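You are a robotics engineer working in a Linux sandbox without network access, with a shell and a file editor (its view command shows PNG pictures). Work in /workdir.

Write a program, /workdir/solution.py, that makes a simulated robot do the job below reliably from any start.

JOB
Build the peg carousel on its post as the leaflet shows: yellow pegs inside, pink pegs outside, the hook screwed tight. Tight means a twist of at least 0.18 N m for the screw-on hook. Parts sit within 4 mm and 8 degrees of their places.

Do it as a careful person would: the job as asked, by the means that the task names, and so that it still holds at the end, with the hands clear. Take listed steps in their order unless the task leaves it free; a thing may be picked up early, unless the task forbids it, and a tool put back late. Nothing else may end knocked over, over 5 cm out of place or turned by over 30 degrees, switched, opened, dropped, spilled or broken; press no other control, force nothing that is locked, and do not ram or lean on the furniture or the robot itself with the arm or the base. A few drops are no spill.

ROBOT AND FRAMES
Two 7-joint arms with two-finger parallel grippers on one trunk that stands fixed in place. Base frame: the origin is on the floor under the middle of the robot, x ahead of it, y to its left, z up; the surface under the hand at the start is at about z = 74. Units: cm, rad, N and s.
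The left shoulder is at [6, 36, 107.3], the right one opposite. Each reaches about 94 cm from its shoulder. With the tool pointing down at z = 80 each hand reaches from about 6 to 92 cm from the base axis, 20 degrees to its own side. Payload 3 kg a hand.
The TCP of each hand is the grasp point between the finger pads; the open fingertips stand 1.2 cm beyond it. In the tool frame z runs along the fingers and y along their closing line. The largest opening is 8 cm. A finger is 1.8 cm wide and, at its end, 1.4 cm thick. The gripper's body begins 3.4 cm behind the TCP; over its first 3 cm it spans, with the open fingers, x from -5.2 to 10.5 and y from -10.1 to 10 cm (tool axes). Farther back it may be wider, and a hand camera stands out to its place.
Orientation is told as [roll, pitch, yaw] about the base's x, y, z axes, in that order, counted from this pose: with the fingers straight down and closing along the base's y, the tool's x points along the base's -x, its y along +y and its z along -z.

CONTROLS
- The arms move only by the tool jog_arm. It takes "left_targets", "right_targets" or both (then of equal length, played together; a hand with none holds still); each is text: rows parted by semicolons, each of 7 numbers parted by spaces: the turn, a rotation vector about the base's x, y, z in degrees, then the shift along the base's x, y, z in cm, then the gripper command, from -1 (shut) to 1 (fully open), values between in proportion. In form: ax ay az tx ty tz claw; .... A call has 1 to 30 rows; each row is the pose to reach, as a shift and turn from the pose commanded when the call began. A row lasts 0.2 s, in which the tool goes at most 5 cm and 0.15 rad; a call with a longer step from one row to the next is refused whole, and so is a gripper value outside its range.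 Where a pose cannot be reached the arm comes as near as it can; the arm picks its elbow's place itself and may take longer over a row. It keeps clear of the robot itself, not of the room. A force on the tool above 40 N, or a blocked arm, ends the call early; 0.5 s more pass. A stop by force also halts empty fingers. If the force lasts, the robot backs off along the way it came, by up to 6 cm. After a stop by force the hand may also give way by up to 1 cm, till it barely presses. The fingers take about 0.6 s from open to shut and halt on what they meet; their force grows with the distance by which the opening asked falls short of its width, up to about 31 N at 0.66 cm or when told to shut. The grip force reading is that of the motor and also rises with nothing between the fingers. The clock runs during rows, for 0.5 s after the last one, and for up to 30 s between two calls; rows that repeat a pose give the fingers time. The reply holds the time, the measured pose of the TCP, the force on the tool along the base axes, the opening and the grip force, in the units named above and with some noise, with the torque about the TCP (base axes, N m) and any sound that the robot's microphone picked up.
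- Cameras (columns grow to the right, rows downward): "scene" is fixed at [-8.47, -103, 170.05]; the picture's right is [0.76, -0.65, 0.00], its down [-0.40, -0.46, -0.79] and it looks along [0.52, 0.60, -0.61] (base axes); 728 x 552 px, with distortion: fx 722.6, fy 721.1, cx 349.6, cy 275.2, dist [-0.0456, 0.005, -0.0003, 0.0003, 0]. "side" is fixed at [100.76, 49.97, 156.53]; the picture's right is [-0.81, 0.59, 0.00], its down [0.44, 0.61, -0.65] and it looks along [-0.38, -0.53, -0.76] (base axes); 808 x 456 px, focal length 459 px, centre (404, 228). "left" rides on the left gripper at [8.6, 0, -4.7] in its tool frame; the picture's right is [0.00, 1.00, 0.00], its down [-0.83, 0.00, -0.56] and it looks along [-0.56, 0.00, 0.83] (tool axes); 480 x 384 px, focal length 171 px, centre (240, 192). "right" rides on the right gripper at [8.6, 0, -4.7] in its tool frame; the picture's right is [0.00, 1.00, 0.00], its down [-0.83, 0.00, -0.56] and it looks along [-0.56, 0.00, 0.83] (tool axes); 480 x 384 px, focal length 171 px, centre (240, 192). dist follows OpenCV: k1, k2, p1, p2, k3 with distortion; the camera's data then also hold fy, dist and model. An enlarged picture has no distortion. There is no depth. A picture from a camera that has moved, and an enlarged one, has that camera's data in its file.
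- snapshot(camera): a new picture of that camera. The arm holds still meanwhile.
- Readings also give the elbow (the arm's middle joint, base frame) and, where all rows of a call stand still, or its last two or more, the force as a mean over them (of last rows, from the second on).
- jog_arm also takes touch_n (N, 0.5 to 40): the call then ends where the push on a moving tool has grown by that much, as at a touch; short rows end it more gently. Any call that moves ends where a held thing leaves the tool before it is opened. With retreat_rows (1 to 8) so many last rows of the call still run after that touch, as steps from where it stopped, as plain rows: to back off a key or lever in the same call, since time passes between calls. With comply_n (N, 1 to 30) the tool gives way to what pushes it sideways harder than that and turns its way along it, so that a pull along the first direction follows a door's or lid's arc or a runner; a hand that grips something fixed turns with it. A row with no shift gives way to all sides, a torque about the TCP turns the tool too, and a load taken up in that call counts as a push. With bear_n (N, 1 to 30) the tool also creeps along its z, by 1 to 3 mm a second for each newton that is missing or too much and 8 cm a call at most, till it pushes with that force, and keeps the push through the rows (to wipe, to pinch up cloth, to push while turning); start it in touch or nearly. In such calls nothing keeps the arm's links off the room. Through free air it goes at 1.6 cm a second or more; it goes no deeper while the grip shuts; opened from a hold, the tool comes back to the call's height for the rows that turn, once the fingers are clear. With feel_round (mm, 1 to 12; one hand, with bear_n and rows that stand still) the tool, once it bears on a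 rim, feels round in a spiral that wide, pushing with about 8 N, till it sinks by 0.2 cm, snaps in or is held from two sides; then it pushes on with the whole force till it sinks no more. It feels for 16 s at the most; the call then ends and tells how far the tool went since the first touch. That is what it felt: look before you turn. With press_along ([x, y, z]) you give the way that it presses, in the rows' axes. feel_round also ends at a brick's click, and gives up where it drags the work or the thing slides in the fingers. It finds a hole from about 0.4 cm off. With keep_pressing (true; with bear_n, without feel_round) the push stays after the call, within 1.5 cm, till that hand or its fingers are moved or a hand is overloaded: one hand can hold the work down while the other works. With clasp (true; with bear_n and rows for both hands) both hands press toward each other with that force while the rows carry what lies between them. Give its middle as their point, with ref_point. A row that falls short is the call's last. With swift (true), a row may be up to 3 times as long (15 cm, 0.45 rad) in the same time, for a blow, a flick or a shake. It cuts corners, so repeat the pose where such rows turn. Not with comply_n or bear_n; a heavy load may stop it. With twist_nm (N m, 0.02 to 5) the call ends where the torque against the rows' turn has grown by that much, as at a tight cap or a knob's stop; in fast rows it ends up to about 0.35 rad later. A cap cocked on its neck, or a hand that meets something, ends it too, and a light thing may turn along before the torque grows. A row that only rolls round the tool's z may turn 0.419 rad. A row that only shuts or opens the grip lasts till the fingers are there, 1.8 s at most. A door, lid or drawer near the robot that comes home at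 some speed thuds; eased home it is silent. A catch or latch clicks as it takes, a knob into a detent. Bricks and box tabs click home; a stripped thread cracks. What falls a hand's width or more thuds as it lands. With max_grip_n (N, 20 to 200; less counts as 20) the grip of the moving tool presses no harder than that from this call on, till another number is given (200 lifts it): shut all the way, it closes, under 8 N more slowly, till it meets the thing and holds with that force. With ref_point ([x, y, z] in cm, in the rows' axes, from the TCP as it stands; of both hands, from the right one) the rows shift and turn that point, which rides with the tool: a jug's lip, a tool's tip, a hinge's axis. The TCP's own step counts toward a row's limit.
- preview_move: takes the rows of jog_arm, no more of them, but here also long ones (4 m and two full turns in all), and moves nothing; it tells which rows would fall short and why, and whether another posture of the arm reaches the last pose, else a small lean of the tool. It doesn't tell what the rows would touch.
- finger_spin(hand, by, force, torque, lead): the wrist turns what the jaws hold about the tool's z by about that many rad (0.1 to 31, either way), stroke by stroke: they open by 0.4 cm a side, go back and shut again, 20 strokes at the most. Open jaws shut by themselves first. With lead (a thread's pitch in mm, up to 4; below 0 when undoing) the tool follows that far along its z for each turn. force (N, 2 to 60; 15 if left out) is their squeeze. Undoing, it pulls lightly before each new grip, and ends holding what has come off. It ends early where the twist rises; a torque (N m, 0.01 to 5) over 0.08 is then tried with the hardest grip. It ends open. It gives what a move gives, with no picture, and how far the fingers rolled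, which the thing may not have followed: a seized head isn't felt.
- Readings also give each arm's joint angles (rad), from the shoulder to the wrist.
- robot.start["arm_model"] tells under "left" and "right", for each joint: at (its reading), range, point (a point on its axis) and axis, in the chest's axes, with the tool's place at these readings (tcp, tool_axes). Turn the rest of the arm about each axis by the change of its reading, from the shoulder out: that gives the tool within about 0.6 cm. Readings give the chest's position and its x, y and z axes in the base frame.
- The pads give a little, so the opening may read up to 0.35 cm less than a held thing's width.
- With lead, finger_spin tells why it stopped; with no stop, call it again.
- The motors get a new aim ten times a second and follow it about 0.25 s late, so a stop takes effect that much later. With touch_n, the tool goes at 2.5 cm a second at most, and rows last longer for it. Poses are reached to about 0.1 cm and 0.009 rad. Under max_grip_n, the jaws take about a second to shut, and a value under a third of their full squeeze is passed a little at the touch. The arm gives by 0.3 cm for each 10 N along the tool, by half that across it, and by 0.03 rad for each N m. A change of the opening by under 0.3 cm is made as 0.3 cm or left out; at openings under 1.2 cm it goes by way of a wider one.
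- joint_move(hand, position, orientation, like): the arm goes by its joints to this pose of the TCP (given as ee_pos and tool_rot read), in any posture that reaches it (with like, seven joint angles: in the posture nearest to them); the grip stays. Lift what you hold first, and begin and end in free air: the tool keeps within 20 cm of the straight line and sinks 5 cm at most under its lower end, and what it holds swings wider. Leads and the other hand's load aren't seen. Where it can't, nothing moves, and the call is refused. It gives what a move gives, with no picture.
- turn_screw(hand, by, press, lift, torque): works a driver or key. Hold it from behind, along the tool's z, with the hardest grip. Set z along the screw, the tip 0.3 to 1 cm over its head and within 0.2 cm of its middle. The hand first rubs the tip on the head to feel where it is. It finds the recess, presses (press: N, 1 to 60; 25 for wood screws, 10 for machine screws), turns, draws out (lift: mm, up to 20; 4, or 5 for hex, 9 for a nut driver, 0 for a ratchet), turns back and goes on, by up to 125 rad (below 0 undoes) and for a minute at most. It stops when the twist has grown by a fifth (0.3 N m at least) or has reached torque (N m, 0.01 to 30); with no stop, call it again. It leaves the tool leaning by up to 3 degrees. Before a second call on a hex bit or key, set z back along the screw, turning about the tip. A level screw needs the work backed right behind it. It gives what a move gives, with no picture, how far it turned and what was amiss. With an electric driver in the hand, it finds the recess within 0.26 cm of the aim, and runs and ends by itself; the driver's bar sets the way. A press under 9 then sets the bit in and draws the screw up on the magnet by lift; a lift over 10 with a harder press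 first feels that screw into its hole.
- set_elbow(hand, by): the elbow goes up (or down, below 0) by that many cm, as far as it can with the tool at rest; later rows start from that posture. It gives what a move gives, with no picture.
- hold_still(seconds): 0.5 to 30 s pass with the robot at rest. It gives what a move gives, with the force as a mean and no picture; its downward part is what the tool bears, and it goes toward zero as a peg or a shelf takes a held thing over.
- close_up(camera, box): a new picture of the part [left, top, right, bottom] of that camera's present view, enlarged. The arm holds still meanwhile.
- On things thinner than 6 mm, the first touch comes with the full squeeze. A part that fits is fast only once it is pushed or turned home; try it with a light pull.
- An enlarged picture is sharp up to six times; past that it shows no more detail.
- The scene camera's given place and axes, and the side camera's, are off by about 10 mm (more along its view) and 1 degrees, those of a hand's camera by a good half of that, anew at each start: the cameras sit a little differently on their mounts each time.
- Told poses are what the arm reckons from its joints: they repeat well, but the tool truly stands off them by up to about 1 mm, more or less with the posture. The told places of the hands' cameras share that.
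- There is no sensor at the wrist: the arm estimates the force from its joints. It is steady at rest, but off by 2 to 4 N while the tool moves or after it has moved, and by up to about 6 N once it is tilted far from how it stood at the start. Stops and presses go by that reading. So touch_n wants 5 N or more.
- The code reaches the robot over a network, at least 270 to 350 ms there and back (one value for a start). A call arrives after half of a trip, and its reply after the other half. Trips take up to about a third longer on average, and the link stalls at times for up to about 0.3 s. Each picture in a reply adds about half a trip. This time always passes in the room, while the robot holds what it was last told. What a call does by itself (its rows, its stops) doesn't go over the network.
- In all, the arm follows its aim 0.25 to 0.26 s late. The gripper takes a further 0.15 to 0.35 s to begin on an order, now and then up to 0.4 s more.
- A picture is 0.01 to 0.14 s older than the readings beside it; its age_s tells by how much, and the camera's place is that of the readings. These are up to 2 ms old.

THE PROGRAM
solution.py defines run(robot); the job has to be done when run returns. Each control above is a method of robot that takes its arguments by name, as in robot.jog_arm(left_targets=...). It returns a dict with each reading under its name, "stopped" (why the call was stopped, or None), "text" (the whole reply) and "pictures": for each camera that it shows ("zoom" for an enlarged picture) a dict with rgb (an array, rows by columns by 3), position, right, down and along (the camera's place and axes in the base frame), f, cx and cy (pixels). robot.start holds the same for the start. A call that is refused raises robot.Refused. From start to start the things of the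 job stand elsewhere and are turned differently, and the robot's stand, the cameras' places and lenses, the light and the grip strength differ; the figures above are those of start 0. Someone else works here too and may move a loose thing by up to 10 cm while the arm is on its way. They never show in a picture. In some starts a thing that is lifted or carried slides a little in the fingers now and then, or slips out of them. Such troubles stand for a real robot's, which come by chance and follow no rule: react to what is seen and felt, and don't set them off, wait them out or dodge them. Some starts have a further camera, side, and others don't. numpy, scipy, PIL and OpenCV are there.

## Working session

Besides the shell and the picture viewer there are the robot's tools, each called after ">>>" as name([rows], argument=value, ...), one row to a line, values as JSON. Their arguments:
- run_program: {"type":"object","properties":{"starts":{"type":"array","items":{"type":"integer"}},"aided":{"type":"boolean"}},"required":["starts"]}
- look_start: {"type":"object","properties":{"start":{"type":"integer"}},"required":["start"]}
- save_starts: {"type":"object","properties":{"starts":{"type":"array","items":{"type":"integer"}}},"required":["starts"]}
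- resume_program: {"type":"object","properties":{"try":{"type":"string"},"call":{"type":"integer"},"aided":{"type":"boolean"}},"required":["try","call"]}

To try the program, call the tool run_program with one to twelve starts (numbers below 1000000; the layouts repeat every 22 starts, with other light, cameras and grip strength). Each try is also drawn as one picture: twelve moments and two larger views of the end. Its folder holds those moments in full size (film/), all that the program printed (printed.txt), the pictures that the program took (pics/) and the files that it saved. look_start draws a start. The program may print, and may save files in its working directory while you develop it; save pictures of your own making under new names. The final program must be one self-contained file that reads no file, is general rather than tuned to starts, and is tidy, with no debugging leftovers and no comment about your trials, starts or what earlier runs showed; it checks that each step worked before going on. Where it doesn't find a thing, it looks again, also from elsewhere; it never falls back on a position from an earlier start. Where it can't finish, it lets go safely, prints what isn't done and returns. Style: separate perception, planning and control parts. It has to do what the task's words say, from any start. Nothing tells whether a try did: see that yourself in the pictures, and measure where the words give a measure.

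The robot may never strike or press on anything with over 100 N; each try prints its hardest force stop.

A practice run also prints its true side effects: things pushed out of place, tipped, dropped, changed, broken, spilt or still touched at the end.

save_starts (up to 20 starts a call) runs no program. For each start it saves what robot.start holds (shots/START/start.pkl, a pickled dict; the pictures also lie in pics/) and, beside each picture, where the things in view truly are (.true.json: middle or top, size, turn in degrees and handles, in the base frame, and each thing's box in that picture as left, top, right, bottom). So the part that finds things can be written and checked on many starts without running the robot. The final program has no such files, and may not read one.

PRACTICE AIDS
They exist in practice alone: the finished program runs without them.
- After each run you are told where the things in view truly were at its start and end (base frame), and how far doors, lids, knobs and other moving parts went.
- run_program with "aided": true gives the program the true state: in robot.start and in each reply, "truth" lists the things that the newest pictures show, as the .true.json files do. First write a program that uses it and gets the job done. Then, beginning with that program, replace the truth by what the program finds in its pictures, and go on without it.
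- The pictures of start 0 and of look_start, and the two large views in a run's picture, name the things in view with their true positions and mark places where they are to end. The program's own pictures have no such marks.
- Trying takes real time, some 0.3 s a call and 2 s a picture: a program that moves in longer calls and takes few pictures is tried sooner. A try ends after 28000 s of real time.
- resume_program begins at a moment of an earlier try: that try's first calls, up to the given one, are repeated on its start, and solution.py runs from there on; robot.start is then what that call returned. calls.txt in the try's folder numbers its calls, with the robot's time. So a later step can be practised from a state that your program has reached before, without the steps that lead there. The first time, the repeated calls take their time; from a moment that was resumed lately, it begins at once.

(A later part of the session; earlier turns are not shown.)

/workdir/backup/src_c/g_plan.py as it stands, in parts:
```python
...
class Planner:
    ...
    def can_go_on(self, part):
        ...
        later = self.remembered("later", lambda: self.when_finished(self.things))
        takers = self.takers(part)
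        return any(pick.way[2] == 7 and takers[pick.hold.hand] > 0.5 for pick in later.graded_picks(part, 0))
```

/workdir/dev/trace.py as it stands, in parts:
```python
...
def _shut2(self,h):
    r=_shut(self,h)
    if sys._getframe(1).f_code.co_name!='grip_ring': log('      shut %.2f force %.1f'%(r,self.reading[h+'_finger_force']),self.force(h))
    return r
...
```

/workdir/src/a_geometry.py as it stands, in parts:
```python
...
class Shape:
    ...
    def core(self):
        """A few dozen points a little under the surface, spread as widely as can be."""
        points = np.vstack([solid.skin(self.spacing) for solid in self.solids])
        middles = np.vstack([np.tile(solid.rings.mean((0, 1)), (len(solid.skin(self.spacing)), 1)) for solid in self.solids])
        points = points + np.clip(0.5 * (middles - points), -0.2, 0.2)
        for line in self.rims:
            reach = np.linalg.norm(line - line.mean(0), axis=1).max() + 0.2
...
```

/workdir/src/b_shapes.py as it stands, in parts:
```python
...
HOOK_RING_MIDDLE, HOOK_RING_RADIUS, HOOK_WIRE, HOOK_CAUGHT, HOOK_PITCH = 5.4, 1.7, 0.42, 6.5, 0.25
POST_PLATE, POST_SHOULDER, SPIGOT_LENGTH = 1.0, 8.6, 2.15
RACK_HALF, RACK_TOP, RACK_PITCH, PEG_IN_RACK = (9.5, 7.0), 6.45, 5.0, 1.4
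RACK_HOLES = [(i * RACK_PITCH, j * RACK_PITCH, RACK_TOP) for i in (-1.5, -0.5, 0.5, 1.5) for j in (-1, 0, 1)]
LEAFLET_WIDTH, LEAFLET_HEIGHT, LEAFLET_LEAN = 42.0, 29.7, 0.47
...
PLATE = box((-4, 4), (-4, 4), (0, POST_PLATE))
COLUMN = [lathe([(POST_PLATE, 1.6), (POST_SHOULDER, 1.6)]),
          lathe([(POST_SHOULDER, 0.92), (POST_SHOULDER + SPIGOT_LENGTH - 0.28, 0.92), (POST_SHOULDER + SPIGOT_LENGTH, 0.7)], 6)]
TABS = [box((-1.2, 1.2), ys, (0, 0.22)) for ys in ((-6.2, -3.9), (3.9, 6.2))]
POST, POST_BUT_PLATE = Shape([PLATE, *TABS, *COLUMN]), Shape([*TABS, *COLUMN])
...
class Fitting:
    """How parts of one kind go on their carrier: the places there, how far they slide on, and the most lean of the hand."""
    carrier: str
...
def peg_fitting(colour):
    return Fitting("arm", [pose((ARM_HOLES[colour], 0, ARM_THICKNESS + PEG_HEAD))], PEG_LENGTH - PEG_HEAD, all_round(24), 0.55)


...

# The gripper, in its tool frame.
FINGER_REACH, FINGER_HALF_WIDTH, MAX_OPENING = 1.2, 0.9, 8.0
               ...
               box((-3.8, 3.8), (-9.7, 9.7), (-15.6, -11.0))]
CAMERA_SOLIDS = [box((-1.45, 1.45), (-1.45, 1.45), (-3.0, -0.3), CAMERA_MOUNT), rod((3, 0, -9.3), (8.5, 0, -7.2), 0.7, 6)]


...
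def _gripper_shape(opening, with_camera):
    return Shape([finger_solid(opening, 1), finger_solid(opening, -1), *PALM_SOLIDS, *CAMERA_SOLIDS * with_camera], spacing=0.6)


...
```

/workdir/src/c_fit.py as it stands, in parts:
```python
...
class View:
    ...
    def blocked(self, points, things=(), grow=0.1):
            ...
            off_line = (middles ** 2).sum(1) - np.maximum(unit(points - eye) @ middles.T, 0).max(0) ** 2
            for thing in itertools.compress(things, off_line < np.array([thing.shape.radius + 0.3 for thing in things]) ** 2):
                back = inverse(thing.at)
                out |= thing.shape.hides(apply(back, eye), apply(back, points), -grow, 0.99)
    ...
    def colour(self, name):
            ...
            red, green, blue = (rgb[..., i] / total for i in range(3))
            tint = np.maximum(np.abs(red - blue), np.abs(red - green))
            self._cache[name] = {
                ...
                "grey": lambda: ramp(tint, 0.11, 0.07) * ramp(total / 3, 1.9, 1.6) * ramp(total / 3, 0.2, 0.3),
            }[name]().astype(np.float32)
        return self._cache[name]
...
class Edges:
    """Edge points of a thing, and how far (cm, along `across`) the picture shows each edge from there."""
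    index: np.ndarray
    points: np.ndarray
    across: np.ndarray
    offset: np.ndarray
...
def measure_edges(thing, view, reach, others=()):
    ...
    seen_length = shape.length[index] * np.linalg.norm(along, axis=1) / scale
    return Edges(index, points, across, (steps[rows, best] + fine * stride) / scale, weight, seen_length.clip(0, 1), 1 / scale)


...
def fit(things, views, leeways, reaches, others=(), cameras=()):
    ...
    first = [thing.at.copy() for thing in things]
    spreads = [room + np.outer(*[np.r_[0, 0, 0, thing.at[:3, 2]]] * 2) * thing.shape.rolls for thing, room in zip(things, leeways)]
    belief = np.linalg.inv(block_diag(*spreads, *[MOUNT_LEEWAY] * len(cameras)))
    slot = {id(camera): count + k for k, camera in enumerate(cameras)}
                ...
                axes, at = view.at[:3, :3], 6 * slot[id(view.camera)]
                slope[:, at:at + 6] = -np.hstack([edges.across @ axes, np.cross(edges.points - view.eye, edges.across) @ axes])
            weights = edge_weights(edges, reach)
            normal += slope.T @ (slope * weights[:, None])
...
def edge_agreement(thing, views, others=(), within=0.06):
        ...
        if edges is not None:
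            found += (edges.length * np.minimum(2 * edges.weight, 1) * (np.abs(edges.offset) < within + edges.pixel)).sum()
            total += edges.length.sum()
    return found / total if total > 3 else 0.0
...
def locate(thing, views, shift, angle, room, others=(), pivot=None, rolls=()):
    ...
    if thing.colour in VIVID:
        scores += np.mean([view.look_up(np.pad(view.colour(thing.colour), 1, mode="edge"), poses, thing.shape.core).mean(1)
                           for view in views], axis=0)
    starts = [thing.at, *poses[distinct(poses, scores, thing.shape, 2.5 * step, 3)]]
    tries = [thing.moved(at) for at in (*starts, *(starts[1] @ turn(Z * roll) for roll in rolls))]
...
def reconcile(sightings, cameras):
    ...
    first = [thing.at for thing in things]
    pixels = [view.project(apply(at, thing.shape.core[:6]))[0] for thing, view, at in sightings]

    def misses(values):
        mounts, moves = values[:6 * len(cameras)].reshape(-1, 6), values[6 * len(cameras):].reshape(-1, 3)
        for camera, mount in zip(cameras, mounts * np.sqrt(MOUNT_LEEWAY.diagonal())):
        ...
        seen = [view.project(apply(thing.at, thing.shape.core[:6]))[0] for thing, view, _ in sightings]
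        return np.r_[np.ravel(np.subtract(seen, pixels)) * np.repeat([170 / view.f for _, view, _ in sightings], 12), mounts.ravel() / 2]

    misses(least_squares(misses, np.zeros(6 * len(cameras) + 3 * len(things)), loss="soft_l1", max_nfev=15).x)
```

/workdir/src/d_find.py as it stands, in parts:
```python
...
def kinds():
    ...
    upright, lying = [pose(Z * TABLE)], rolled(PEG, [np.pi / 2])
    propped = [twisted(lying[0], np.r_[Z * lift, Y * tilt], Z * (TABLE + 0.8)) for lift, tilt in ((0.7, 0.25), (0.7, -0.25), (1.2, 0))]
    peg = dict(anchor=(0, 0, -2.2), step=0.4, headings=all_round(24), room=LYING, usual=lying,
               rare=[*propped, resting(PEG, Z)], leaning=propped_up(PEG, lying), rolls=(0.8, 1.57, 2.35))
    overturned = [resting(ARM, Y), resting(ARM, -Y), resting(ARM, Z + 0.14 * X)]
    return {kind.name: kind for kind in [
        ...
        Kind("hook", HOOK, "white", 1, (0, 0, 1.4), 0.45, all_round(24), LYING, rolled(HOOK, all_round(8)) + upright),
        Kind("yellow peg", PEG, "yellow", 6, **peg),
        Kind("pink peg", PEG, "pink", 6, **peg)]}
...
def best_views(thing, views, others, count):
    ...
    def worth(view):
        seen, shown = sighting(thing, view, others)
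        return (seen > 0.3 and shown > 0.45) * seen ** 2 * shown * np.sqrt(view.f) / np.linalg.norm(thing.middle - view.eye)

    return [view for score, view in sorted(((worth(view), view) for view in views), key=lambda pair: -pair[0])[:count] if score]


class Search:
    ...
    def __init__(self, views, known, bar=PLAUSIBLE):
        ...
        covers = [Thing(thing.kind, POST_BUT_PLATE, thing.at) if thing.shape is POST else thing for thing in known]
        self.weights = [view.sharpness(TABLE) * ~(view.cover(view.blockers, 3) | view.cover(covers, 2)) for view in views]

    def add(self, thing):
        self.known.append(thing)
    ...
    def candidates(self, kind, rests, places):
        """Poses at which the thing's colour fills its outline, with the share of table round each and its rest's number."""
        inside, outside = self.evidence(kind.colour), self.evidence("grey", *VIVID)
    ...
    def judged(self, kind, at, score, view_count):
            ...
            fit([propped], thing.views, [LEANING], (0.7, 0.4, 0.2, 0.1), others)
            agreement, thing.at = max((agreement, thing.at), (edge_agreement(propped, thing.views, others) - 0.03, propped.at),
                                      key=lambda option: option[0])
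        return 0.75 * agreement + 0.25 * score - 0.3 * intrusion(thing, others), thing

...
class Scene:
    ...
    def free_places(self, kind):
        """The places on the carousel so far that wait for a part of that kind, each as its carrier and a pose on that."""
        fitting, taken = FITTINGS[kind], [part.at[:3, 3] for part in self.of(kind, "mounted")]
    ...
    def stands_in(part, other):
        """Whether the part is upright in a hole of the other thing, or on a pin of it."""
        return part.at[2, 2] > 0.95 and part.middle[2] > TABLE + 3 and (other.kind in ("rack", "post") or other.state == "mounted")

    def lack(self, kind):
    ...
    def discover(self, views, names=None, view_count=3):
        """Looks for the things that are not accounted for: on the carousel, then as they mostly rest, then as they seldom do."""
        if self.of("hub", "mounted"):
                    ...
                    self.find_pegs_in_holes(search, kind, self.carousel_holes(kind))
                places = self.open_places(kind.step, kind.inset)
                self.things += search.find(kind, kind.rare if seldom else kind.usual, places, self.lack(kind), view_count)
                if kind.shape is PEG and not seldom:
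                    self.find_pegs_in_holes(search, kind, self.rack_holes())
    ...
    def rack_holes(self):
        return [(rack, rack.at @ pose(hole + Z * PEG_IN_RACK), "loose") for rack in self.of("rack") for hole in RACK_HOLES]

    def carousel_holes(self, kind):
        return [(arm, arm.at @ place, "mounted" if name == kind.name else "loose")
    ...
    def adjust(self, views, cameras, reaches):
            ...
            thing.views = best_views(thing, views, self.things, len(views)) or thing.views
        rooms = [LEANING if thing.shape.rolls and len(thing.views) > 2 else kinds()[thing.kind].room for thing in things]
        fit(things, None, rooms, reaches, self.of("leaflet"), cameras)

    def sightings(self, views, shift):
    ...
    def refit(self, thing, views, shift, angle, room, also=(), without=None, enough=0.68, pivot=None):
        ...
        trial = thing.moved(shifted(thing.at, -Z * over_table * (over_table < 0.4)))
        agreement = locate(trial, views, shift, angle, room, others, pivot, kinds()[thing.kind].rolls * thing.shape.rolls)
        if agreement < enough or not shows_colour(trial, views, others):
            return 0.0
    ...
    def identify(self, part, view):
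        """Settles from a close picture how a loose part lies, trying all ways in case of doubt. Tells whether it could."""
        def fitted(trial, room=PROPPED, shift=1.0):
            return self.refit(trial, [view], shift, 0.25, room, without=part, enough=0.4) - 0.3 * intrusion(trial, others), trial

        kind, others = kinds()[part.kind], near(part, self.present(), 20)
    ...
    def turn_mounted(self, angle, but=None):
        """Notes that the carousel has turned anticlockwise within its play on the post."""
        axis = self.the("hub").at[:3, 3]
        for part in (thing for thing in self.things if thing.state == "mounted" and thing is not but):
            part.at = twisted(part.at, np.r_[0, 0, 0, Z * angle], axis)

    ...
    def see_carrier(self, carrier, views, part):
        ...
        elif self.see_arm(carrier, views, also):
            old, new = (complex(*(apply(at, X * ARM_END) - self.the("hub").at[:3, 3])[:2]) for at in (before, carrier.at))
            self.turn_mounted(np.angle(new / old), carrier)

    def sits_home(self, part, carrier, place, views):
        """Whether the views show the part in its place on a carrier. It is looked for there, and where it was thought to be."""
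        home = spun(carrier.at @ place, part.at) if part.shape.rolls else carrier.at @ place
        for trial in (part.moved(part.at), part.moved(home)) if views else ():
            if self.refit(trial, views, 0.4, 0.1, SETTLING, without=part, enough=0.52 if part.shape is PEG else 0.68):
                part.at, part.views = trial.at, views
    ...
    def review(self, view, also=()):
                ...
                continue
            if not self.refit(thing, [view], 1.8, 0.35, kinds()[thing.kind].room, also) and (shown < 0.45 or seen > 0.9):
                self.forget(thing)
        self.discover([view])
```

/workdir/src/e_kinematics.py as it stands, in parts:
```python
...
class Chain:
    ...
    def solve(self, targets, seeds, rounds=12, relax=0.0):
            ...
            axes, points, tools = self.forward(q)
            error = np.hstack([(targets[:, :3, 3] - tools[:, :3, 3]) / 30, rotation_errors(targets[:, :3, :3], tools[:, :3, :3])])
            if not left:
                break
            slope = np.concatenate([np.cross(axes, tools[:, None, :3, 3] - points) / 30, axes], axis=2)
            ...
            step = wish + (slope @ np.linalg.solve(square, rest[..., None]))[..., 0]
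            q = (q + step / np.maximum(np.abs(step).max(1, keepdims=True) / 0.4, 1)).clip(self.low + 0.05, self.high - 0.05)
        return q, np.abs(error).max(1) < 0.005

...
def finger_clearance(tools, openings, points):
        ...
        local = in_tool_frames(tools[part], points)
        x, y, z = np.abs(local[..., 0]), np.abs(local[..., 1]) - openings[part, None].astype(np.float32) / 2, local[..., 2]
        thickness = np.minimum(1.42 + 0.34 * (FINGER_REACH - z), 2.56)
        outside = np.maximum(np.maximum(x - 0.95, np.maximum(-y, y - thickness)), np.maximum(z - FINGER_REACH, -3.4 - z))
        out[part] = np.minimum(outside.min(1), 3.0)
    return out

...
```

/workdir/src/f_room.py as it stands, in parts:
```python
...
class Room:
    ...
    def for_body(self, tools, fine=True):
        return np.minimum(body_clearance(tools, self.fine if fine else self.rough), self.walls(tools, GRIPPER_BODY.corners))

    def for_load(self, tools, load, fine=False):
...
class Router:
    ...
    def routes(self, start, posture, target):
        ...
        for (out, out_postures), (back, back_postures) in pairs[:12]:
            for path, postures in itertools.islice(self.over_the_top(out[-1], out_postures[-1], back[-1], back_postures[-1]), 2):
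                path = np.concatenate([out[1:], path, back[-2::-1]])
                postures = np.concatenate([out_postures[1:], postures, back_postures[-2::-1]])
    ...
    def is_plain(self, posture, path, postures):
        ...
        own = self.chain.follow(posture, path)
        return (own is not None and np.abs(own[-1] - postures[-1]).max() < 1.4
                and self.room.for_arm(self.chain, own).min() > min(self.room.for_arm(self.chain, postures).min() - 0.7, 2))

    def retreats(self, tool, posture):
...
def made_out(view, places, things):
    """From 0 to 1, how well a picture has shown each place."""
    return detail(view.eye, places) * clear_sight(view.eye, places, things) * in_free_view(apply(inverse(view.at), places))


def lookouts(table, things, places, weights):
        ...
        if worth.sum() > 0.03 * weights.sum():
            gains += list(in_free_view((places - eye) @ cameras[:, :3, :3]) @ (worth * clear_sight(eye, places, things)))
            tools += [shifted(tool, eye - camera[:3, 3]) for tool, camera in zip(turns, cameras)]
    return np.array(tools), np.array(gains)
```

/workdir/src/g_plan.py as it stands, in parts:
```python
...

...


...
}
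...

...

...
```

```bash
cd /workdir; cat > /tmp/tidy1.py <<'EOF'
exec(open('dev/sub.py').read())
A='a_geometry.py'
sub(A,'''        points = np.vstack([solid.skin(self.spacing) for solid in self.solids])
        middles = np.vstack([np.tile(solid.rings.mean((0, 1)), (len(solid.skin(self.spacing)), 1)) for solid in self.solids])
        points = points + np.clip(0.5 * (middles - points), -0.2, 0.2)
''','''        skins = [(solid.skin(self.spacing), solid.rings.mean((0, 1))) for solid in self.solids]
        points = np.vstack([skin + np.clip(0.5 * (middle - skin), -0.2, 0.2) for skin, middle in skins])
''')
B='b_shapes.py'
sub(B,'''COLUMN = [lathe([(POST_PLATE, 1.6), (POST_SHOULDER, 1.6)]),
          lathe([(POST_SHOULDER, 0.92), (POST_SHOULDER + SPIGOT_LENGTH - 0.28, 0.92), (POST_SHOULDER + SPIGOT_LENGTH, 0.7)], 6)]
''','''COLUMN = [lathe([(POST_PLATE, 1.6), (POST_SHOULDER, 1.6)]),
          lathe([(POST_SHOULDER, 0.92), (POST_TOP - 0.28, 0.92), (POST_TOP, 0.7)], 6)]
''')
sub(B,'''POST_PLATE, POST_SHOULDER, SPIGOT_LENGTH = 1.0, 8.6, 2.15
''','''POST_PLATE, POST_SHOULDER, SPIGOT_LENGTH = 1.0, 8.6, 2.15
POST_TOP = POST_SHOULDER + SPIGOT_LENGTH
''')
sub('i_skills.py','self.close_look(post, POST_SHOULDER + SPIGOT_LENGTH)','self.close_look(post, POST_TOP)')
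sub(B,'''"""How parts of one kind go on their carrier: the places there, how far they slide on, and the most lean of the hand."""''',
 '''"""How parts of one kind go on their carrier: the places there, how far they slide on, and the hand's most lean."""''')
sub(B,'''    return Fitting("arm", [pose((ARM_HOLES[colour], 0, ARM_THICKNESS + PEG_HEAD))], PEG_LENGTH - PEG_HEAD, all_round(24), 0.55)
''','''    place = pose((ARM_HOLES[colour], 0, ARM_THICKNESS + PEG_HEAD))
    return Fitting("arm", [place], PEG_LENGTH - PEG_HEAD, all_round(24), 0.55)
''')
sub(B,'''CAMERA_SOLIDS = [box((-1.45, 1.45), (-1.45, 1.45), (-3.0, -0.3), CAMERA_MOUNT), rod((3, 0, -9.3), (8.5, 0, -7.2), 0.7, 6)]''',
'''CAMERA_SOLIDS = [box((-1.45, 1.45), (-1.45, 1.45), (-3.0, -0.3), CAMERA_MOUNT),
                 rod((3, 0, -9.3), (8.5, 0, -7.2), 0.7, 6)]''')
sub(B,'''    return Shape([finger_solid(opening, 1), finger_solid(opening, -1), *PALM_SOLIDS, *CAMERA_SOLIDS * with_camera], spacing=0.6)
''','''    fingers = [finger_solid(opening, side) for side in (1, -1)]
    return Shape(fingers + PALM_SOLIDS + (CAMERA_SOLIDS if with_camera else []), spacing=0.6)
''')
C='c_fit.py'
sub(C,'''            for thing in itertools.compress(things, off_line < np.array([thing.shape.radius + 0.3 for thing in things]) ** 2):
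''','''            radii = np.array([thing.shape.radius + 0.3 for thing in things])
            for thing in itertools.compress(things, off_line < radii ** 2):
''')
between(C,'''            tint = np.maximum(np.abs(red - blue), np.abs(red - green))''','''            }[name]()''',
'''            tint, brightness = np.maximum(np.abs(red - blue), np.abs(red - green)), total / 3
            self._cache[name] = {
                "blue": lambda: ramp(blue - red, 0.08, 0.2),
                "pink": lambda: ramp(red - green, 0.06, 0.15) * ramp(blue - green, -0.05, 0.0),
                "yellow": lambda: ramp(green - blue, 0.16, 0.25),
                "wood": lambda: (ramp(red - blue, 0.09, 0.15)
                                 * ramp(green - blue, 0.2, 0.16) * ramp(green - blue, 0.02, 0.06)),
                "white": lambda: (ramp(tint, 0.13, 0.08)
                                  * ramp(brightness / self.table_shade(brightness, tint), 1.3, 1.75)),
                "grey": lambda: ramp(tint, 0.11, 0.07) * ramp(brightness, 1.9, 1.6) * ramp(brightness, 0.2, 0.3),
''')
sub(C,'''    index: np.ndarray
    points: np.ndarray
''','''    points: np.ndarray
''')
sub(C,'''    return Edges(index, points, across, (steps[rows, best] + fine * stride) / scale, weight, seen_length.clip(0, 1), 1 / scale)
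''','''    return Edges(points, across, (steps[rows, best] + fine * stride) / scale, weight, seen_length.clip(0, 1), 1 / scale)
''')
sub(C,'''    spreads = [room + np.outer(*[np.r_[0, 0, 0, thing.at[:3, 2]]] * 2) * thing.shape.rolls for thing, room in zip(things, leeways)]
''','''    rolling = [np.r_[0, 0, 0, thing.at[:3, 2]] * thing.shape.rolls for thing in things]
    spreads = [room + np.outer(roll, roll) for room, roll in zip(leeways, rolling)]
''')
sub(C,'''                slope[:, at:at + 6] = -np.hstack([edges.across @ axes, np.cross(edges.points - view.eye, edges.across) @ axes])
''','''                levers = np.cross(edges.points - view.eye, edges.across)
                slope[:, at:at + 6] = -np.hstack([edges.across @ axes, levers @ axes])
''')
sub(C,'''            found += (edges.length * np.minimum(2 * edges.weight, 1) * (np.abs(edges.offset) < within + edges.pixel)).sum()
''','''            in_place = np.abs(edges.offset) < within + edges.pixel
            found += (edges.length * np.minimum(2 * edges.weight, 1) * in_place).sum()
''')
sub(C,'''        scores += np.mean([view.look_up(np.pad(view.colour(thing.colour), 1, mode="edge"), poses, thing.shape.core).mean(1)
                           for view in views], axis=0)
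''','''        masks = [(view, np.pad(view.colour(thing.colour), 1, mode="edge")) for view in views]
        scores += np.mean([view.look_up(mask, poses, thing.shape.core).mean(1) for view, mask in masks], axis=0)
''')
sub(C,'''        return np.r_[np.ravel(np.subtract(seen, pixels)) * np.repeat([170 / view.f for _, view, _ in sightings], 12), mounts.ravel() / 2]
''','''        return np.r_[np.ravel(np.subtract(seen, pixels)) * scales, mounts.ravel() / 2]
''')
sub(C,'''for thing, view, at in sightings]

    def misses''','''for thing, view, at in sightings]
    scales = np.repeat([170 / view.f for _, view, _ in sightings], 12)

    def misses''')
D='d_find.py'
sub(D,'''    propped = [twisted(lying[0], np.r_[Z * lift, Y * tilt], Z * (TABLE + 0.8)) for lift, tilt in ((0.7, 0.25), (0.7, -0.25), (1.2, 0))]
''','''    propped = [twisted(lying[0], np.r_[Z * lift, Y * tilt], Z * (TABLE + 0.8))
               for lift, tilt in ((0.7, 0.25), (0.7, -0.25), (1.2, 0))]
''')
between(D,'''    overturned = [resting(ARM, Y)''','''        Kind("yellow peg"''','''    on_edge, overturned = [resting(ARM, Y), resting(ARM, -Y)], [resting(ARM, Z + 0.14 * X)]
    tipped_hubs = [*rolled(HUB, [0, np.pi / 6], 1.0), *rolled(HUB, [0], -1.0),
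                   resting(HUB, 0.55 * heading(np.pi / 6) + Z)]
    return {kind.name: kind for kind in [
        Kind("leaflet", LEAFLET, "white", 1, (1.5, 0, 3), 1.2, np.linspace(-0.25, 0.25, 11), STANDING, upright,
             play=0.05, inset=6),
        Kind("rack", RACK, "wood", 1, (0, 2.5, 5.5), 1.0, all_round(24, 0.5), STANDING, upright, inset=6, doubt=0.1),
        Kind("post", POST, "wood", 1, (3, 3, 0.5), 0.6, all_round(24), STANDING, upright, rolls=(np.pi / 2,),
             coloured=Shape([PLATE], [rim(polygon(8) * 2.4, 0, 0, 0)]).core, inset=8, doubt=0.1),
        Kind("hub", HUB, "white", 1, (0, 0, 2.7), 0.5, all_round(24), LYING, upright, tipped_hubs, 0.55),
        Kind("arm", ARM, "blue", 6, (8, 0, 0.6), 0.5, all_round(48), LYING, upright, on_edge + overturned,
             leaning=propped_up(ARM, upright + [turn(Z * np.pi / 2) @ rest for rest in on_edge] + overturned)),
        Kind("hook", HOOK, "white", 1, (0, 0, 1.4), 0.45, all_round(24), LYING, rolled(HOOK, all_round(8)) + upright),
''')
sub(D,'''        return (seen > 0.3 and shown > 0.45) * seen ** 2 * shown * np.sqrt(view.f) / np.linalg.norm(thing.middle - view.eye)

    return [view for score, view in sorted(((worth(view), view) for view in views), key=lambda pair: -pair[0])[:count] if score]
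''','''        far = np.linalg.norm(thing.middle - view.eye)
        return (seen > 0.3 and shown > 0.45) * seen ** 2 * shown * np.sqrt(view.f) / far

    ranked = sorted(((worth(view), view) for view in views), key=lambda pair: -pair[0])
    return [view for score, view in ranked[:count] if score]
''')
sub(D,'''        self.weights = [view.sharpness(TABLE) * ~(view.cover(view.blockers, 3) | view.cover(covers, 2)) for view in views]
''','''        self.weights = [view.sharpness(TABLE) * ~(view.cover(view.blockers, 3) | view.cover(covers, 2))
                        for view in views]
''')
sub(D,'''"""Poses at which the thing's colour fills its outline, with the share of table round each and its rest's number."""''',
'''"""Poses at which the thing's colour fills its outline, the share of table round each, and its rest's number."""''')
sub(D,'''            agreement, thing.at = max((agreement, thing.at), (edge_agreement(propped, thing.views, others) - 0.03, propped.at),
                                      key=lambda option: option[0])
''','''            rival = edge_agreement(propped, thing.views, others) - 0.03
            if rival > agreement:
                agreement, thing.at = rival, propped.at
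''')
sub(D,'''"""The places on the carousel so far that wait for a part of that kind, each as its carrier and a pose on that."""''',
'''"""The places on the carousel that wait for a part of that kind, each as its carrier and a pose on that."""''')
sub(D,'''        return part.at[2, 2] > 0.95 and part.middle[2] > TABLE + 3 and (other.kind in ("rack", "post") or other.state == "mounted")
''','''        carries = other.kind in ("rack", "post") or other.state == "mounted"
        return carries and part.at[2, 2] > 0.95 and part.middle[2] > TABLE + 3
''')
sub(D,'''"""Looks for the things that are not accounted for: on the carousel, then as they mostly rest, then as they seldom do."""''',
'''"""Looks for the missing things: on the carousel, then as they mostly rest, then as they seldom do."""''')
sub(D,'''                places = self.open_places(kind.step, kind.inset)
                self.things += search.find(kind, kind.rare if seldom else kind.usual, places, self.lack(kind), view_count)
''','''                rests, places = kind.rare if seldom else kind.usual, self.open_places(kind.step, kind.inset)
                self.things += search.find(kind, rests, places, self.lack(kind), view_count)
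''')
sub(D,'''        return [(rack, rack.at @ pose(hole + Z * PEG_IN_RACK), "loose") for rack in self.of("rack") for hole in RACK_HOLES]
''','''        return [(rack, rack.at @ pose(hole + Z * PEG_IN_RACK), "loose")
                for rack in self.of("rack") for hole in RACK_HOLES]
''')
sub(D,'''        rooms = [LEANING if thing.shape.rolls and len(thing.views) > 2 else kinds()[thing.kind].room for thing in things]
''','''        rooms = [LEANING if thing.shape.rolls and len(thing.views) > 2 else kinds()[thing.kind].room
                 for thing in things]
''')
sub(D,'''        agreement = locate(trial, views, shift, angle, room, others, pivot, kinds()[thing.kind].rolls * thing.shape.rolls)
''','''        rolls = kinds()[thing.kind].rolls if thing.shape.rolls else ()
        agreement = locate(trial, views, shift, angle, room, others, pivot, rolls)
''')
sub(D,'''"""Settles from a close picture how a loose part lies, trying all ways in case of doubt. Tells whether it could."""''',
'''"""Settles from a close picture how a loose part lies, trying all ways if in doubt. Tells whether it could."""''')
sub(D,'''            return self.refit(trial, [view], shift, 0.25, room, without=part, enough=0.4) - 0.3 * intrusion(trial, others), trial
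''','''            agreement = self.refit(trial, [view], shift, 0.25, room, without=part, enough=0.4)
            return agreement - 0.3 * intrusion(trial, others), trial
''')
sub(D,'''"""Whether the views show the part in its place on a carrier. It is looked for there, and where it was thought to be."""
        home = spun(carrier.at @ place, part.at) if part.shape.rolls else carrier.at @ place
''','''"""Whether the views show the part in its place; it is looked for there, and where it was thought to be."""
        home = spun(carrier.at @ place, part.at) if part.shape.rolls else carrier.at @ place
        enough = 0.52 if part.shape is PEG else 0.68
''')
sub(D,'''without=part, enough=0.52 if part.shape is PEG else 0.68):''','''without=part, enough=enough):''')
sub(D,'''            old, new = (complex(*(apply(at, X * ARM_END) - self.the("hub").at[:3, 3])[:2]) for at in (before, carrier.at))
''','''            axis = self.the("hub").at[:3, 3]
            old, new = (complex(*(apply(at, X * ARM_END) - axis)[:2]) for at in (before, carrier.at))
''')
sub(D,'''            if not self.refit(thing, [view], 1.8, 0.35, kinds()[thing.kind].room, also) and (shown < 0.45 or seen > 0.9):
''','''            followed = self.refit(thing, [view], 1.8, 0.35, kinds()[thing.kind].room, also)
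            if not followed and (shown < 0.45 or seen > 0.9):
''')
E='e_kinematics.py'
sub(E,'''            error = np.hstack([(targets[:, :3, 3] - tools[:, :3, 3]) / 30, rotation_errors(targets[:, :3, :3], tools[:, :3, :3])])
''','''            error = np.hstack([(targets[:, :3, 3] - tools[:, :3, 3]) / 30,
                               rotation_errors(targets[:, :3, :3], tools[:, :3, :3])])
''')
sub(E,'''            q = (q + step / np.maximum(np.abs(step).max(1, keepdims=True) / 0.4, 1)).clip(self.low + 0.05, self.high - 0.05)
''','''            step /= np.maximum(np.abs(step).max(1, keepdims=True) / 0.4, 1)
            q = (q + step).clip(self.low + 0.05, self.high - 0.05)
''')
sub(E,'''        x, y, z = np.abs(local[..., 0]), np.abs(local[..., 1]) - openings[part, None].astype(np.float32) / 2, local[..., 2]
''','''        x, z = np.abs(local[..., 0]), local[..., 2]
        y = np.abs(local[..., 1]) - openings[part, None].astype(np.float32) / 2
''')
sub(E,'''        outside = np.maximum(np.maximum(x - 0.95, np.maximum(-y, y - thickness)), np.maximum(z - FINGER_REACH, -3.4 - z))
        out[part] = np.minimum(outside.min(1), 3.0)
''','''        across, lengthwise = np.maximum(-y, y - thickness), np.maximum(z - FINGER_REACH, -3.4 - z)
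        out[part] = np.minimum(np.maximum(np.maximum(x - 0.95, across), lengthwise).min(1), 3.0)
''')
F='f_room.py'
sub(F,'''        return np.minimum(body_clearance(tools, self.fine if fine else self.rough), self.walls(tools, GRIPPER_BODY.corners))
''','''        points = self.fine if fine else self.rough
        return np.minimum(body_clearance(tools, points), self.walls(tools, GRIPPER_BODY.corners))
''')
sub(F,'''            for path, postures in itertools.islice(self.over_the_top(out[-1], out_postures[-1], back[-1], back_postures[-1]), 2):
''','''            crossings = self.over_the_top(out[-1], out_postures[-1], back[-1], back_postures[-1])
            for path, postures in itertools.islice(crossings, 2):
''')
sub(F,'''        return (own is not None and np.abs(own[-1] - postures[-1]).max() < 1.4
                and self.room.for_arm(self.chain, own).min() > min(self.room.for_arm(self.chain, postures).min() - 0.7, 2))
''','''        if own is None or np.abs(own[-1] - postures[-1]).max() >= 1.4:
            return False
        free, planned = (self.room.for_arm(self.chain, each).min() for each in (own, postures))
        return free > min(planned - 0.7, 2)
''')
sub(F,'''    return detail(view.eye, places) * clear_sight(view.eye, places, things) * in_free_view(apply(inverse(view.at), places))
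''','''    framed = in_free_view(apply(inverse(view.at), places))
    return detail(view.eye, places) * clear_sight(view.eye, places, things) * framed
''')
sub(F,'''            gains += list(in_free_view((places - eye) @ cameras[:, :3, :3]) @ (worth * clear_sight(eye, places, things)))
''','''            framed = in_free_view((places - eye) @ cameras[:, :3, :3])
            gains += list(framed @ (worth * clear_sight(eye, places, things)))
''')
EOF
python /tmp/tidy1.py; for f in g_plan i_skills j_job; do awk 'length>120{print FILENAME":"FNR": "$0}' src/$f.py; done | cut -c1-60; awk 'length>120{print FILENAME":"FNR": "$0}' src/[a-f]*.py; grep -n "edges.index\|\.index\b" src/*.py | head
```

```text
src/g_plan.py:355:             for k, opening, tightness in 
src/g_plan.py:398:             options = [(carrier, place @ 
src/g_plan.py:441:         tools = [downward(end, yaw_of(str
src/g_plan.py:456:                    for tool, cost in zip(
src/g_plan.py:492:         """A pose of the part, low over t
src/g_plan.py:499:         turns = turns[np.maximum((turns @
src/g_plan.py:505:         risks = 0.03 * (places[:, 2] - TA
src/g_plan.py:559:         return (pick for grade in (0, 1) 
src/g_plan.py:579:             close = [other for other in s
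src/g_plan.py:614:         """For each hand, the share of th
src/g_plan.py:629:         later = np.min([self.effort(each,
src/g_plan.py:663:         """Whether a part that lies so ca
src/g_plan.py:764:             push = self.remembered(("shov
src/g_plan.py:774:             if bare.best_pick([part]) or 
src/i_skills.py:77:         """Finds the table and the fixtu
src/i_skills.py:184:         seen = self.scene.see_in_hand(p
src/i_skills.py:313:         """Hovers the part over its pla
src/i_skills.py:355:         """Feels round for the part's p
src/i_skills.py:361:             rig.jog(hand, rig.rows(hand
src/i_skills.py:386:         if not (shows_it_home(view) or 
src/i_skills.py:472:         """One stroke, in small steps w
src/j_job.py:80:         """Makes sure of the stuck parts, o
src/j_job.py:102:         """Picks up a part that the carous
src/j_job.py:122:         """Makes a move toward getting the
```

```bash
cd /workdir; cat > /tmp/tidy2.py <<'EOF'
exec(open('dev/sub.py').read())
G='g_plan.py'
sub(G,'''            for k, opening, tightness in zip(index, *self.access(hand, part, chosen[index], ways[index])) if index else ():
''','''            if not index:
                continue
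            for k, opening, tightness in zip(index, *self.access(hand, part, chosen[index], ways[index])):
''')
sub(G,'''            options = [(carrier, place @ turn(Z * spin), k) for k, (carrier, place) in enumerate(self.scene.free_places(hold.part.kind))
                       for spin in fitting.spins]
''','''            options = [(carrier, place @ turn(Z * spin), k)
                       for k, (carrier, place) in enumerate(places) for spin in fitting.spins]
''')
sub(G,'''        lean = angle_between(hold.grip[:3, 2], -Z)
''','''        places, lean = self.scene.free_places(hold.part.kind), angle_between(hold.grip[:3, 2], -Z)
''')
sub(G,'''        if lean > fitting.lean or not self.scene.free_places(hold.part.kind):
''','''        if lean > fitting.lean or not places:
''')
sub(G,'''        tools = [downward(end, yaw_of(straight) + yaw, pitch) for yaw in (0, np.pi) for pitch in np.linspace(-0.6, 0.6, 7)]
''','''        tools = [downward(end, yaw_of(straight) + yaw, pitch)
                 for yaw in (0, np.pi) for pitch in np.linspace(-0.6, 0.6, 7)]
''')
sub(G,'''                   for tool, cost in zip(tools, self.strain(hand, tools, Z * 6, self.room(hand, hook))) if np.isfinite(cost)]
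        return [option[1:] for option in sorted(options, key=lambda option: option[0])]
''','''                   for tool, cost in zip(tools, self.strain(hand, tools, Z * 6, self.room(hand, hook)))]
        return [(hand, tool) for cost, hand, tool in sorted(options, key=lambda option: option[0]) if np.isfinite(cost)]
''')
sub(G,'''"""A pose of the part, low over the table and away from its edges, at which both hands can be on it; and a cost."""''',
'''"""A cost, and a pose of the part, low over the table and off its edges, at which both hands can be on it."""''')
sub(G,'''        turns = turns[np.maximum((turns @ hold.grip)[:, 2, 2], (turns @ other.grip)[:, 2, 2]) < 0.1 - 0.4 * np.linalg.norm(both)]
''','''        upward = np.maximum((turns @ hold.grip)[:, 2, 2], (turns @ other.grip)[:, 2, 2])
        turns = turns[upward < 0.1 - 0.4 * np.linalg.norm(both)]
''')
sub(G,''' + 0.4 * (off_post < 19)
        risks += 0.03 * np.maximum(reach - 75, 0)
''','''
        risks += 0.4 * (off_post < 19) + 0.03 * np.maximum(reach - 75, 0)
''')
sub(G,'''        return (pick for grade in (0, 1) for pick in self.graded_picks(part, grade) if pick.way[2] == LIFT[2] and pick.cost < 1.6)
''','''        return (pick for grade in (0, 1) for pick in self.graded_picks(part, grade)
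                if pick.way[2] == LIFT[2] and pick.cost < 1.6)
''')
sub(G,'''            close = [other for other in sorted(gaps, key=gaps.get) if gaps[other] < (10 if other.middle[2] > TABLE + 2 else 3.5)]
''','''            close = [other for other in sorted(gaps, key=gaps.get)
                     if gaps[other] < (10 if other.middle[2] > TABLE + 2 else 3.5)]
''')
sub(G,'''"""For each hand, the share of the free places that a part of this kind can get to once that hand picks it up."""''',
'''"""For each hand, the share of the free places that such a part can get to once that hand picks it up."""''')
sub(G,'''        later = np.min([self.effort(each, places) + 2 * (1 - share) for each, share in self.takers(part).items()], axis=0)
''','''        takers = self.takers(part)
        later = np.min([self.effort(each, places) + 2 * (1 - takers[each]) for each in HANDS], axis=0)
''')
sub(G,'''"""Whether a part that lies so can be mounted, or, before its turn, be picked up beside the finished carousel."""''',
'''"""Whether a part that lies so can be mounted or, before its turn, picked up beside the finished carousel."""''')
sub(G,'''            push = self.remembered(("shove", hand), lambda: self.push(parts, [Pusher(hand, self.head_hold(hand, hold.part))]))
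''','''            push = self.remembered(("shove", hand), lambda: self.push(parts, [self.peg_pusher(hand, hold.part)]))
''')
sub(G,'''bare.push([part], [Pusher(hand, self.head_hold(hand, pegs[0])) for hand in HANDS]):''','''bare.push([part], [self.peg_pusher(hand, pegs[0]) for hand in HANDS]):''')
sub(G,'''    def head_takeovers(self, hold):''','''    def peg_pusher(self, hand, peg):
        return Pusher(hand, self.head_hold(hand, peg))

    def head_takeovers(self, hold):''')
I='i_skills.py'
sub(I,'''"""Finds the table and the fixtures from high up, and then the parts and the cameras' true places from nearer."""''',
'''"""Finds the table and the fixtures from high up, then the parts and the cameras' true places from nearer."""''')
sub(I,'''        seen = self.scene.see_in_hand(part, tool, views or [self.rig.view(hold.hand, part.middle, part.shape.radius + 2)])
''','''        seen = self.scene.see_in_hand(part, tool, views or [self.view_of(hold.hand, part)])
''')
sub(I,'''    def view_past(self, hand, *zoom):''','''    def view_of(self, hand, part):
        return self.rig.view(hand, part.middle, part.shape.radius + 2)

    def view_past(self, hand, *zoom):''')
sub(I,'''[rig.view(hand, self.carried().middle, part.shape.radius + 2) for hand in HANDS]''','''[self.view_of(hand, self.carried()) for hand in HANDS]''')
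sub(I,'''seat.place, rig.view(hand, part.middle, part.shape.radius + 2))''','''seat.place, self.view_of(hand, part))''')
sub(I,'''        return rig.view(hand, part.middle, part.shape.radius + 2)
''','''        return self.view_of(hand, part)
''')
sub(I,'''"""Hovers the part over its place by pictures that show both. Gives the tool's last pose, unless the part has slid."""''',
'''"""Hovers the part over its place by pictures of both. Gives the tool's last pose, unless the part has slid."""''')
between(I,'''        """Feels round for the part's place if need be.''','''    def press_home''','''        """Feels round for the part's place if need be. Tells whether the part is on it, though perhaps not home."""
        rig, hand, part = self.rig, self.hold.hand, self.hold.part
        fitting = FITTINGS[part.kind]
        if self.height_over(seat) < 0.35:
            return True
        if angle_between(part.at[:3, 2], Z) < 0.2:
            still = rig.rows(hand, [rig.tool(hand)] * 2)
            rig.jog(hand, still, bear_n=fitting.push, feel_round=4, press_along=[0, 0, -1])
        return self.height_over(seat) < fitting.caught

''')
sub(I,'''        if not (shows_it_home(view) or shows_it_home(self.close_look(part, 0, part.shape.radius + 2, [view.blockers[0].at]))
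''','''        if not (shows_it_home(view)
                or shows_it_home(self.close_look(part, 0, part.shape.radius + 2, [view.blockers[0].at]))
''')
sub(I,'''"""One stroke, in small steps where the twist is up. Notes the twists felt, and tells whether the hook is tight."""''',
'''"""One stroke, in small steps where the twist is up. Notes the twists felt; tells whether the hook is tight."""''')
B='b_shapes.py'
between(B,'''@dataclass
class Fitting''','''# The gripper, in its tool frame''','''@dataclass
class Fitting:
    """How parts of one kind go on their carrier: the places there, how far they slide on, the height over its place
    from which a part finds its own way, the turns in which it fits, and the hand's most lean."""
    carrier: str
    places: list
    entry: float
    caught: float
    spins: np.ndarray
    lean: float


def peg_fitting(colour):
    place = pose((ARM_HOLES[colour], 0, ARM_THICKNESS + PEG_HEAD))
    return Fitting("arm", [place], PEG_LENGTH - PEG_HEAD, 0.9, all_round(24), 0.55)


FITTINGS = {
    "hub": Fitting("post", [pose(Z * POST_SHOULDER) @ turn(Z * np.pi / 6)], SPIGOT_LENGTH, 0.35, all_round(6), 0.85),
    "arm": Fitting("hub", [turn(Z * angle) @ pose((HUB_PIN_RADIUS, 0, HUB_DECK)) for angle in all_round(6)],
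                   HUB_PIN_TOP - HUB_DECK, 1.7, np.zeros(1), 0.85),
    "hook": Fitting("hub", [pose(Z * HOOK_CAUGHT)], HUB_TOP - HOOK_CAUGHT, 0.35, all_round(24), 0.15),
    "yellow peg": peg_fitting("yellow"),
    "pink peg": peg_fitting("pink"),
}

''')
sub(I,'touch_n=fitting.push','touch_n=MOUNTING_PUSH'); sub(I,'bear_n=fitting.push','bear_n=MOUNTING_PUSH')
sub(I,'''        fitting = FITTINGS[part.kind]
        hover = shifted(seat.tool, Z * (fitting.entry + HOVER))
''','''        hover = shifted(seat.tool, Z * (FITTINGS[part.kind].entry + HOVER))
''')
sub(I,'''        fitting = FITTINGS[part.kind]
        if self.height_over(seat) < 0.35:''','''        if self.height_over(seat) < 0.35:''')
sub(I,'''< fitting.caught''','''< FITTINGS[part.kind].caught''')
sub(G,'''HOVER, LET_GO, STAND_OFF, LIFT = 1.5, 1.4, 6.0, Z * 7
''','''HOVER, LET_GO, STAND_OFF, LIFT, MOUNTING_PUSH = 1.5, 1.4, 6.0, Z * 7, 12.0
''')
J='j_job.py'
sub(J,'''"""Makes sure of the stuck parts, or picks up a peg that would help to shove them. Tells whether it did either."""''',
'''"""Makes sure of the stuck parts, or picks up a peg that would help to shove them. Tells whether it did."""''')
sub(J,'''"""Picks up a part that the carousel would hem in, or else one to mount, or makes one of them free to pick up."""''',
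'''"""Picks up a part that the carousel would hem in, or else one to mount, or frees one of them to pick up."""''')
sub(J,'''"""Makes a move toward getting the parts out of tight places while there is room. Tells whether there was any."""''',
'''"""Makes a move toward getting the parts out of tight places while there is room. Tells whether it did."""''')
sub('h_control.py','''    def force(self, hand):
        return np.array(self.reading[f"{hand}_wrist_force"])

''','')
EOF
python /tmp/tidy2.py; sed -i "s/self.force(h))/np.array(self.reading[h+'_wrist_force']))/" dev/trace.py; awk 'length>120{print FILENAME":"FNR": "$0}' src/*.py; python dev/unused.py; grep -n "\.force(\|\.push\b" dev/*.py src/*.py | grep -v "self.push\|worker.push\|plan.push\|bare.push" | head; cat dev/regress.py | head -30; cat dev/plansim.py | head -50
```

```text
def run
undefined set()
dev/plansim.py:51:    w.true_up=lambda:None; w.push=push; w.pick,w.hand_over,w.screw_hook,w.check_mounted=pick,ho,screw,cm
dev/trap.py:27:        push=p.push([peg],pushers); pu=pushers[0]; steps+='p'*bool(push)
dev/trap.py:29:        if not push: pu=Pusher('left'); push=p.push([peg],[Pusher(h) for h in HANDS]); steps+='f'*bool(push)
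dev/trap2.py:20:        w.push=push; w.look_again=lambda p,*a:setattr(p,'sure',True)
dev/x.py:18:    r=rig.reading; print(tag,h,rig.tool(h)[:3,3],'F',rig.force(h),'T',np.array(r[h+'_ft_torque']),'op',r[h+'_opening'],r[h+'_finger_force'],r['stopped'])
import os; os.environ['OMP_NUM_THREADS']=os.environ['OPENBLAS_NUM_THREADS']='1'
exec(open('/workdir/dev/x.py').read()); cv2.setNumThreads(1)
for n in sys.argv[1:]: perceive(int(n)); sys.stdout.flush()
import os; os.environ["OMP_NUM_THREADS"]=os.environ["OPENBLAS_NUM_THREADS"]="1"
# offline dry run of the planning: things teleport, no pictures
exec(open('/workdir/dev/x.py').read()); exec(open('/workdir/dev/trace.py').read())
os.chdir('/tmp')
VERB='-v' in sys.argv
def log(*a):
    LOG.append(' '.join(str(x) for x in a))
    if VERB: print(*a,flush=True)
Job.next_move=_nm; sighting=lambda *a:(0,0)
class SimRig(Rig):
    def put(s,h,T,q=None):
        ch=s.chains[h]; q,ok=ch.solve(T,s.joints(h) if q is None else q,12,.1)
        s.reading[h+'_ee_pos']=T[:3,3]; s.reading[h+'_tool_rot']=Rotation.from_matrix(T[:3,:3]@FINGERS_DOWN).as_euler('xyz'); s.reading[h+'_joint angles']=q[0]; return ok[0]
    def follow(s,h,route):
        path,qs=route.path,route.postures; w=s.worker
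        if not route.plain: log('   swings',h,qs[0].round(1),qs[-1].round(1))
        if w.holds(h) and not w.planner().keeps_over_table(path): log('   offtable',w.scene.table.margin(path[:,:3,3]).min())
        if w.holds(h): log('   carry top %.0f'%path[:,2,3].max())
        s.put(h,path[-1],qs[-1]); s.reading['t']+=1+.15*len(path)
        if s.claws[h]>-1: s.reading[h+'_opening']=(s.claws[h]+1)*4
        return True
    def glide(s,h,*ts,**k):
        ok=True
        for t in steps_through([s.tool(h),*ts],4,.2):
            ok=s.put(h,t); s.reading['t']+=.2
        s.reading['t']+=1
        if not ok: log('   glide out of reach',h,ts[-1][:3,3])
        if s.claws[h]>-1: s.reading[h+'_opening']=(s.claws[h]+1)*4
        return True
    def set_opening(s,h,o): s.claws[h]=s.claw_for(o); s.reading[h+'_opening']=o
    def shut(s,h): s.claws[h]=-1; s.reading[h+'_opening']=s.width-.1; return s.width-.1
    def view(s,*a): return None
    def jog(s,*a,**k): pass
    def call(s,*a,**k): pass
def limited(job):
    f=job.next_move
    def g():
        pickle.dump(freeze(job),open('/tmp/end_%d.pkl'%job.n,'wb')); open('/tmp/plan_%d.txt'%job.n,'w').write('\n'.join(LOG))
        if job.scene.of('hub','mounted') and sum(' put_down ' in l for l in LOG[-12:])>=6: raise Trouble('loop')
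        f()
    return g
def dry(n,d=None,tweak=None,until=None):
    LOG.clear(); job=Job(Fake(n)); job.n=n; d=d or pickle.load(open(f'/tmp/end_{n}.pkl' if '-c' in sys.argv else f'/workdir/data/state_{n}.pkl','rb')); thaw(job,d); w=job.worker; w.rig.__class__=SimRig; w.rig.worker=w; w.rig.reading=dict(d['reading']); w.rig.reading['stopped']=None
    w.look_at=lambda h,p:setattr(p,'sure',True); w.scene.see_in_hand=lambda *a:True; w.scene.refit=lambda *a:True; w.scene.review=lambda *a:None; w.search=lambda:None; w.stroke=lambda *a,**k:None
    op,oh=w.pick,w.hand_over
    def pick(p): w.rig.width=p.hold.site.width; op(p)
    def ho(o,at): w.rig.width=o.site.width; oh(o,at)
    def screw(): h=w.reach_for_hook(); w.rig.glide(h,shifted(w.rig.tool(h),Z*6)); w.scene.the('hook').at[2,3]-=.8
    def cm(part,carrier,place,view): goal=carrier.at@place; part.state='mounted'; part.at=spun(goal,part.at) if part.shape.rolls else goal
    def push(p): log('#0 push',brief(p)); w.go_to_work(p.hand,shifted(p.tool,p.way)); w.rig.glide(p.hand,p.tool,shifted(p.tool,p.stroke),shifted(p.tool,p.stroke+p.way)); p.part.at=shifted(p.part.at,p.stroke-unit(p.stroke))
```

```bash
cd /workdir; (time python dev/regress.py 3 2>&1 | tail -4 | cut -c1-250) & (time python dev/plansim.py 4 2>&1 | tail -3 | cut -c1-250); wait; MAXT=30 dev/build.sh dev 037_start106 414
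```

```text
3 miss [] err med 0.11 max 0.27 worst agree 0.81 pink peg post ([57.9, -25.0], -179.8) 37s
4 undone ['5 x arm to mount', '1 x hook to mount', '6 x yellow peg to mount'] picks 10 downs 8 overs 0 pushes 0 unreach 0 swings 0 off 0 real 37 ["'NoneType' object has no attribute 'blockers'."]
3430 solution.py
real	0m37.714s
user	0m37.106s
sys	0m0.238s

real	0m37.988s
user	0m37.593s
sys	0m0.102s
```

>>> resume_program(try="037_start106", call=414)

```text
start 106: the program ran to its end; ended at 2597 s after 881 calls; force stops 0; side effects: none; picture: runs/038_start106/film.png
truly, at the start (base frame, cm): carousel hub middle [50.5, 9.5, 77.7], turned -134.0 degrees; carousel arm middle [48.8, -29.6, 75.4], turned 175.0 degrees; carousel arm middle [78.0, -18.2, 75.4], turned 175.0 degrees; carousel arm middle [50.3, -16.6, 75.4], turned 11.0 degrees; carousel arm middle [65.6, -29.1, 75.4], turned -23.0 degrees; carousel arm middle [69.3, -47.7, 75.4], turned -9.0 degrees; carousel arm middle [53.7, -5.5, 75.4], turned -159.0 degrees; swivel peg middle [72.2, 5.3, 74.8], turned 156.0 degrees; swivel peg middle [73.0, 1.8, 74.8], turned 108.0 degrees; swivel peg middle [57.4, 24.2, 74.8], turned -22.0 degrees; swivel peg middle [79.3, 17.5, 74.8], turned 11.0 degrees; swivel peg middle [73.5, -8.9, 74.8], turned -49.0 degrees; swivel peg middle [42.6, -5.1, 74.9], turned -132.0 degrees; swivel peg middle [67.3, 4.6, 74.8], turned 129.0 degrees; swivel peg middle [84.7, 16.2, 74.8], turned -118.0 degrees; swivel peg middle [80.6, 30.7, 74.8], turned -163.0 degrees
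truly, at the end (base frame, cm): carousel hub middle [63.0, -10.0, 86.2], turned -150.0 degrees; carousel arm middle [71.0, -5.4, 86.9], turned 31.0 degrees; carousel arm middle [55.0, -14.7, 86.9], turned -149.0 degrees; carousel arm middle [63.0, -0.8, 86.9], turned 90.0 degrees; carousel arm middle [62.9, -19.2, 86.9], turned -90.0 degrees; carousel arm middle [70.9, -14.8, 86.9], turned -31.0 degrees; carousel arm middle [55.0, -5.4, 86.9], turned 151.0 degrees; swivel peg middle [63.0, -18.8, 84.5], turned -62.0 degrees; swivel peg middle [70.5, -14.4, 84.5], turned 102.0 degrees; swivel peg middle [55.4, -5.7, 84.5], turned -119.0 degrees; swivel peg middle [55.5, -14.5, 84.5], turned -59.0 degrees; swivel peg middle [70.5, -5.6, 84.5], turned 177.0 degrees; swivel peg middle [62.9, -1.3, 84.5], turned -134.0 degrees; swivel peg middle [75.1, -17.3, 84.5], turned 12.0 degrees; swivel peg middle [75.2, -2.8, 84.5], turned 29.0 degrees; swivel peg middle [62.9, -24.2, 84.5], turned 148.0 degrees
Trying again: the arm isn't where it was.
Trying again: the arm isn't where it was.
Trying again: the fingers missed the arm.
undone [] real 1940 s
```

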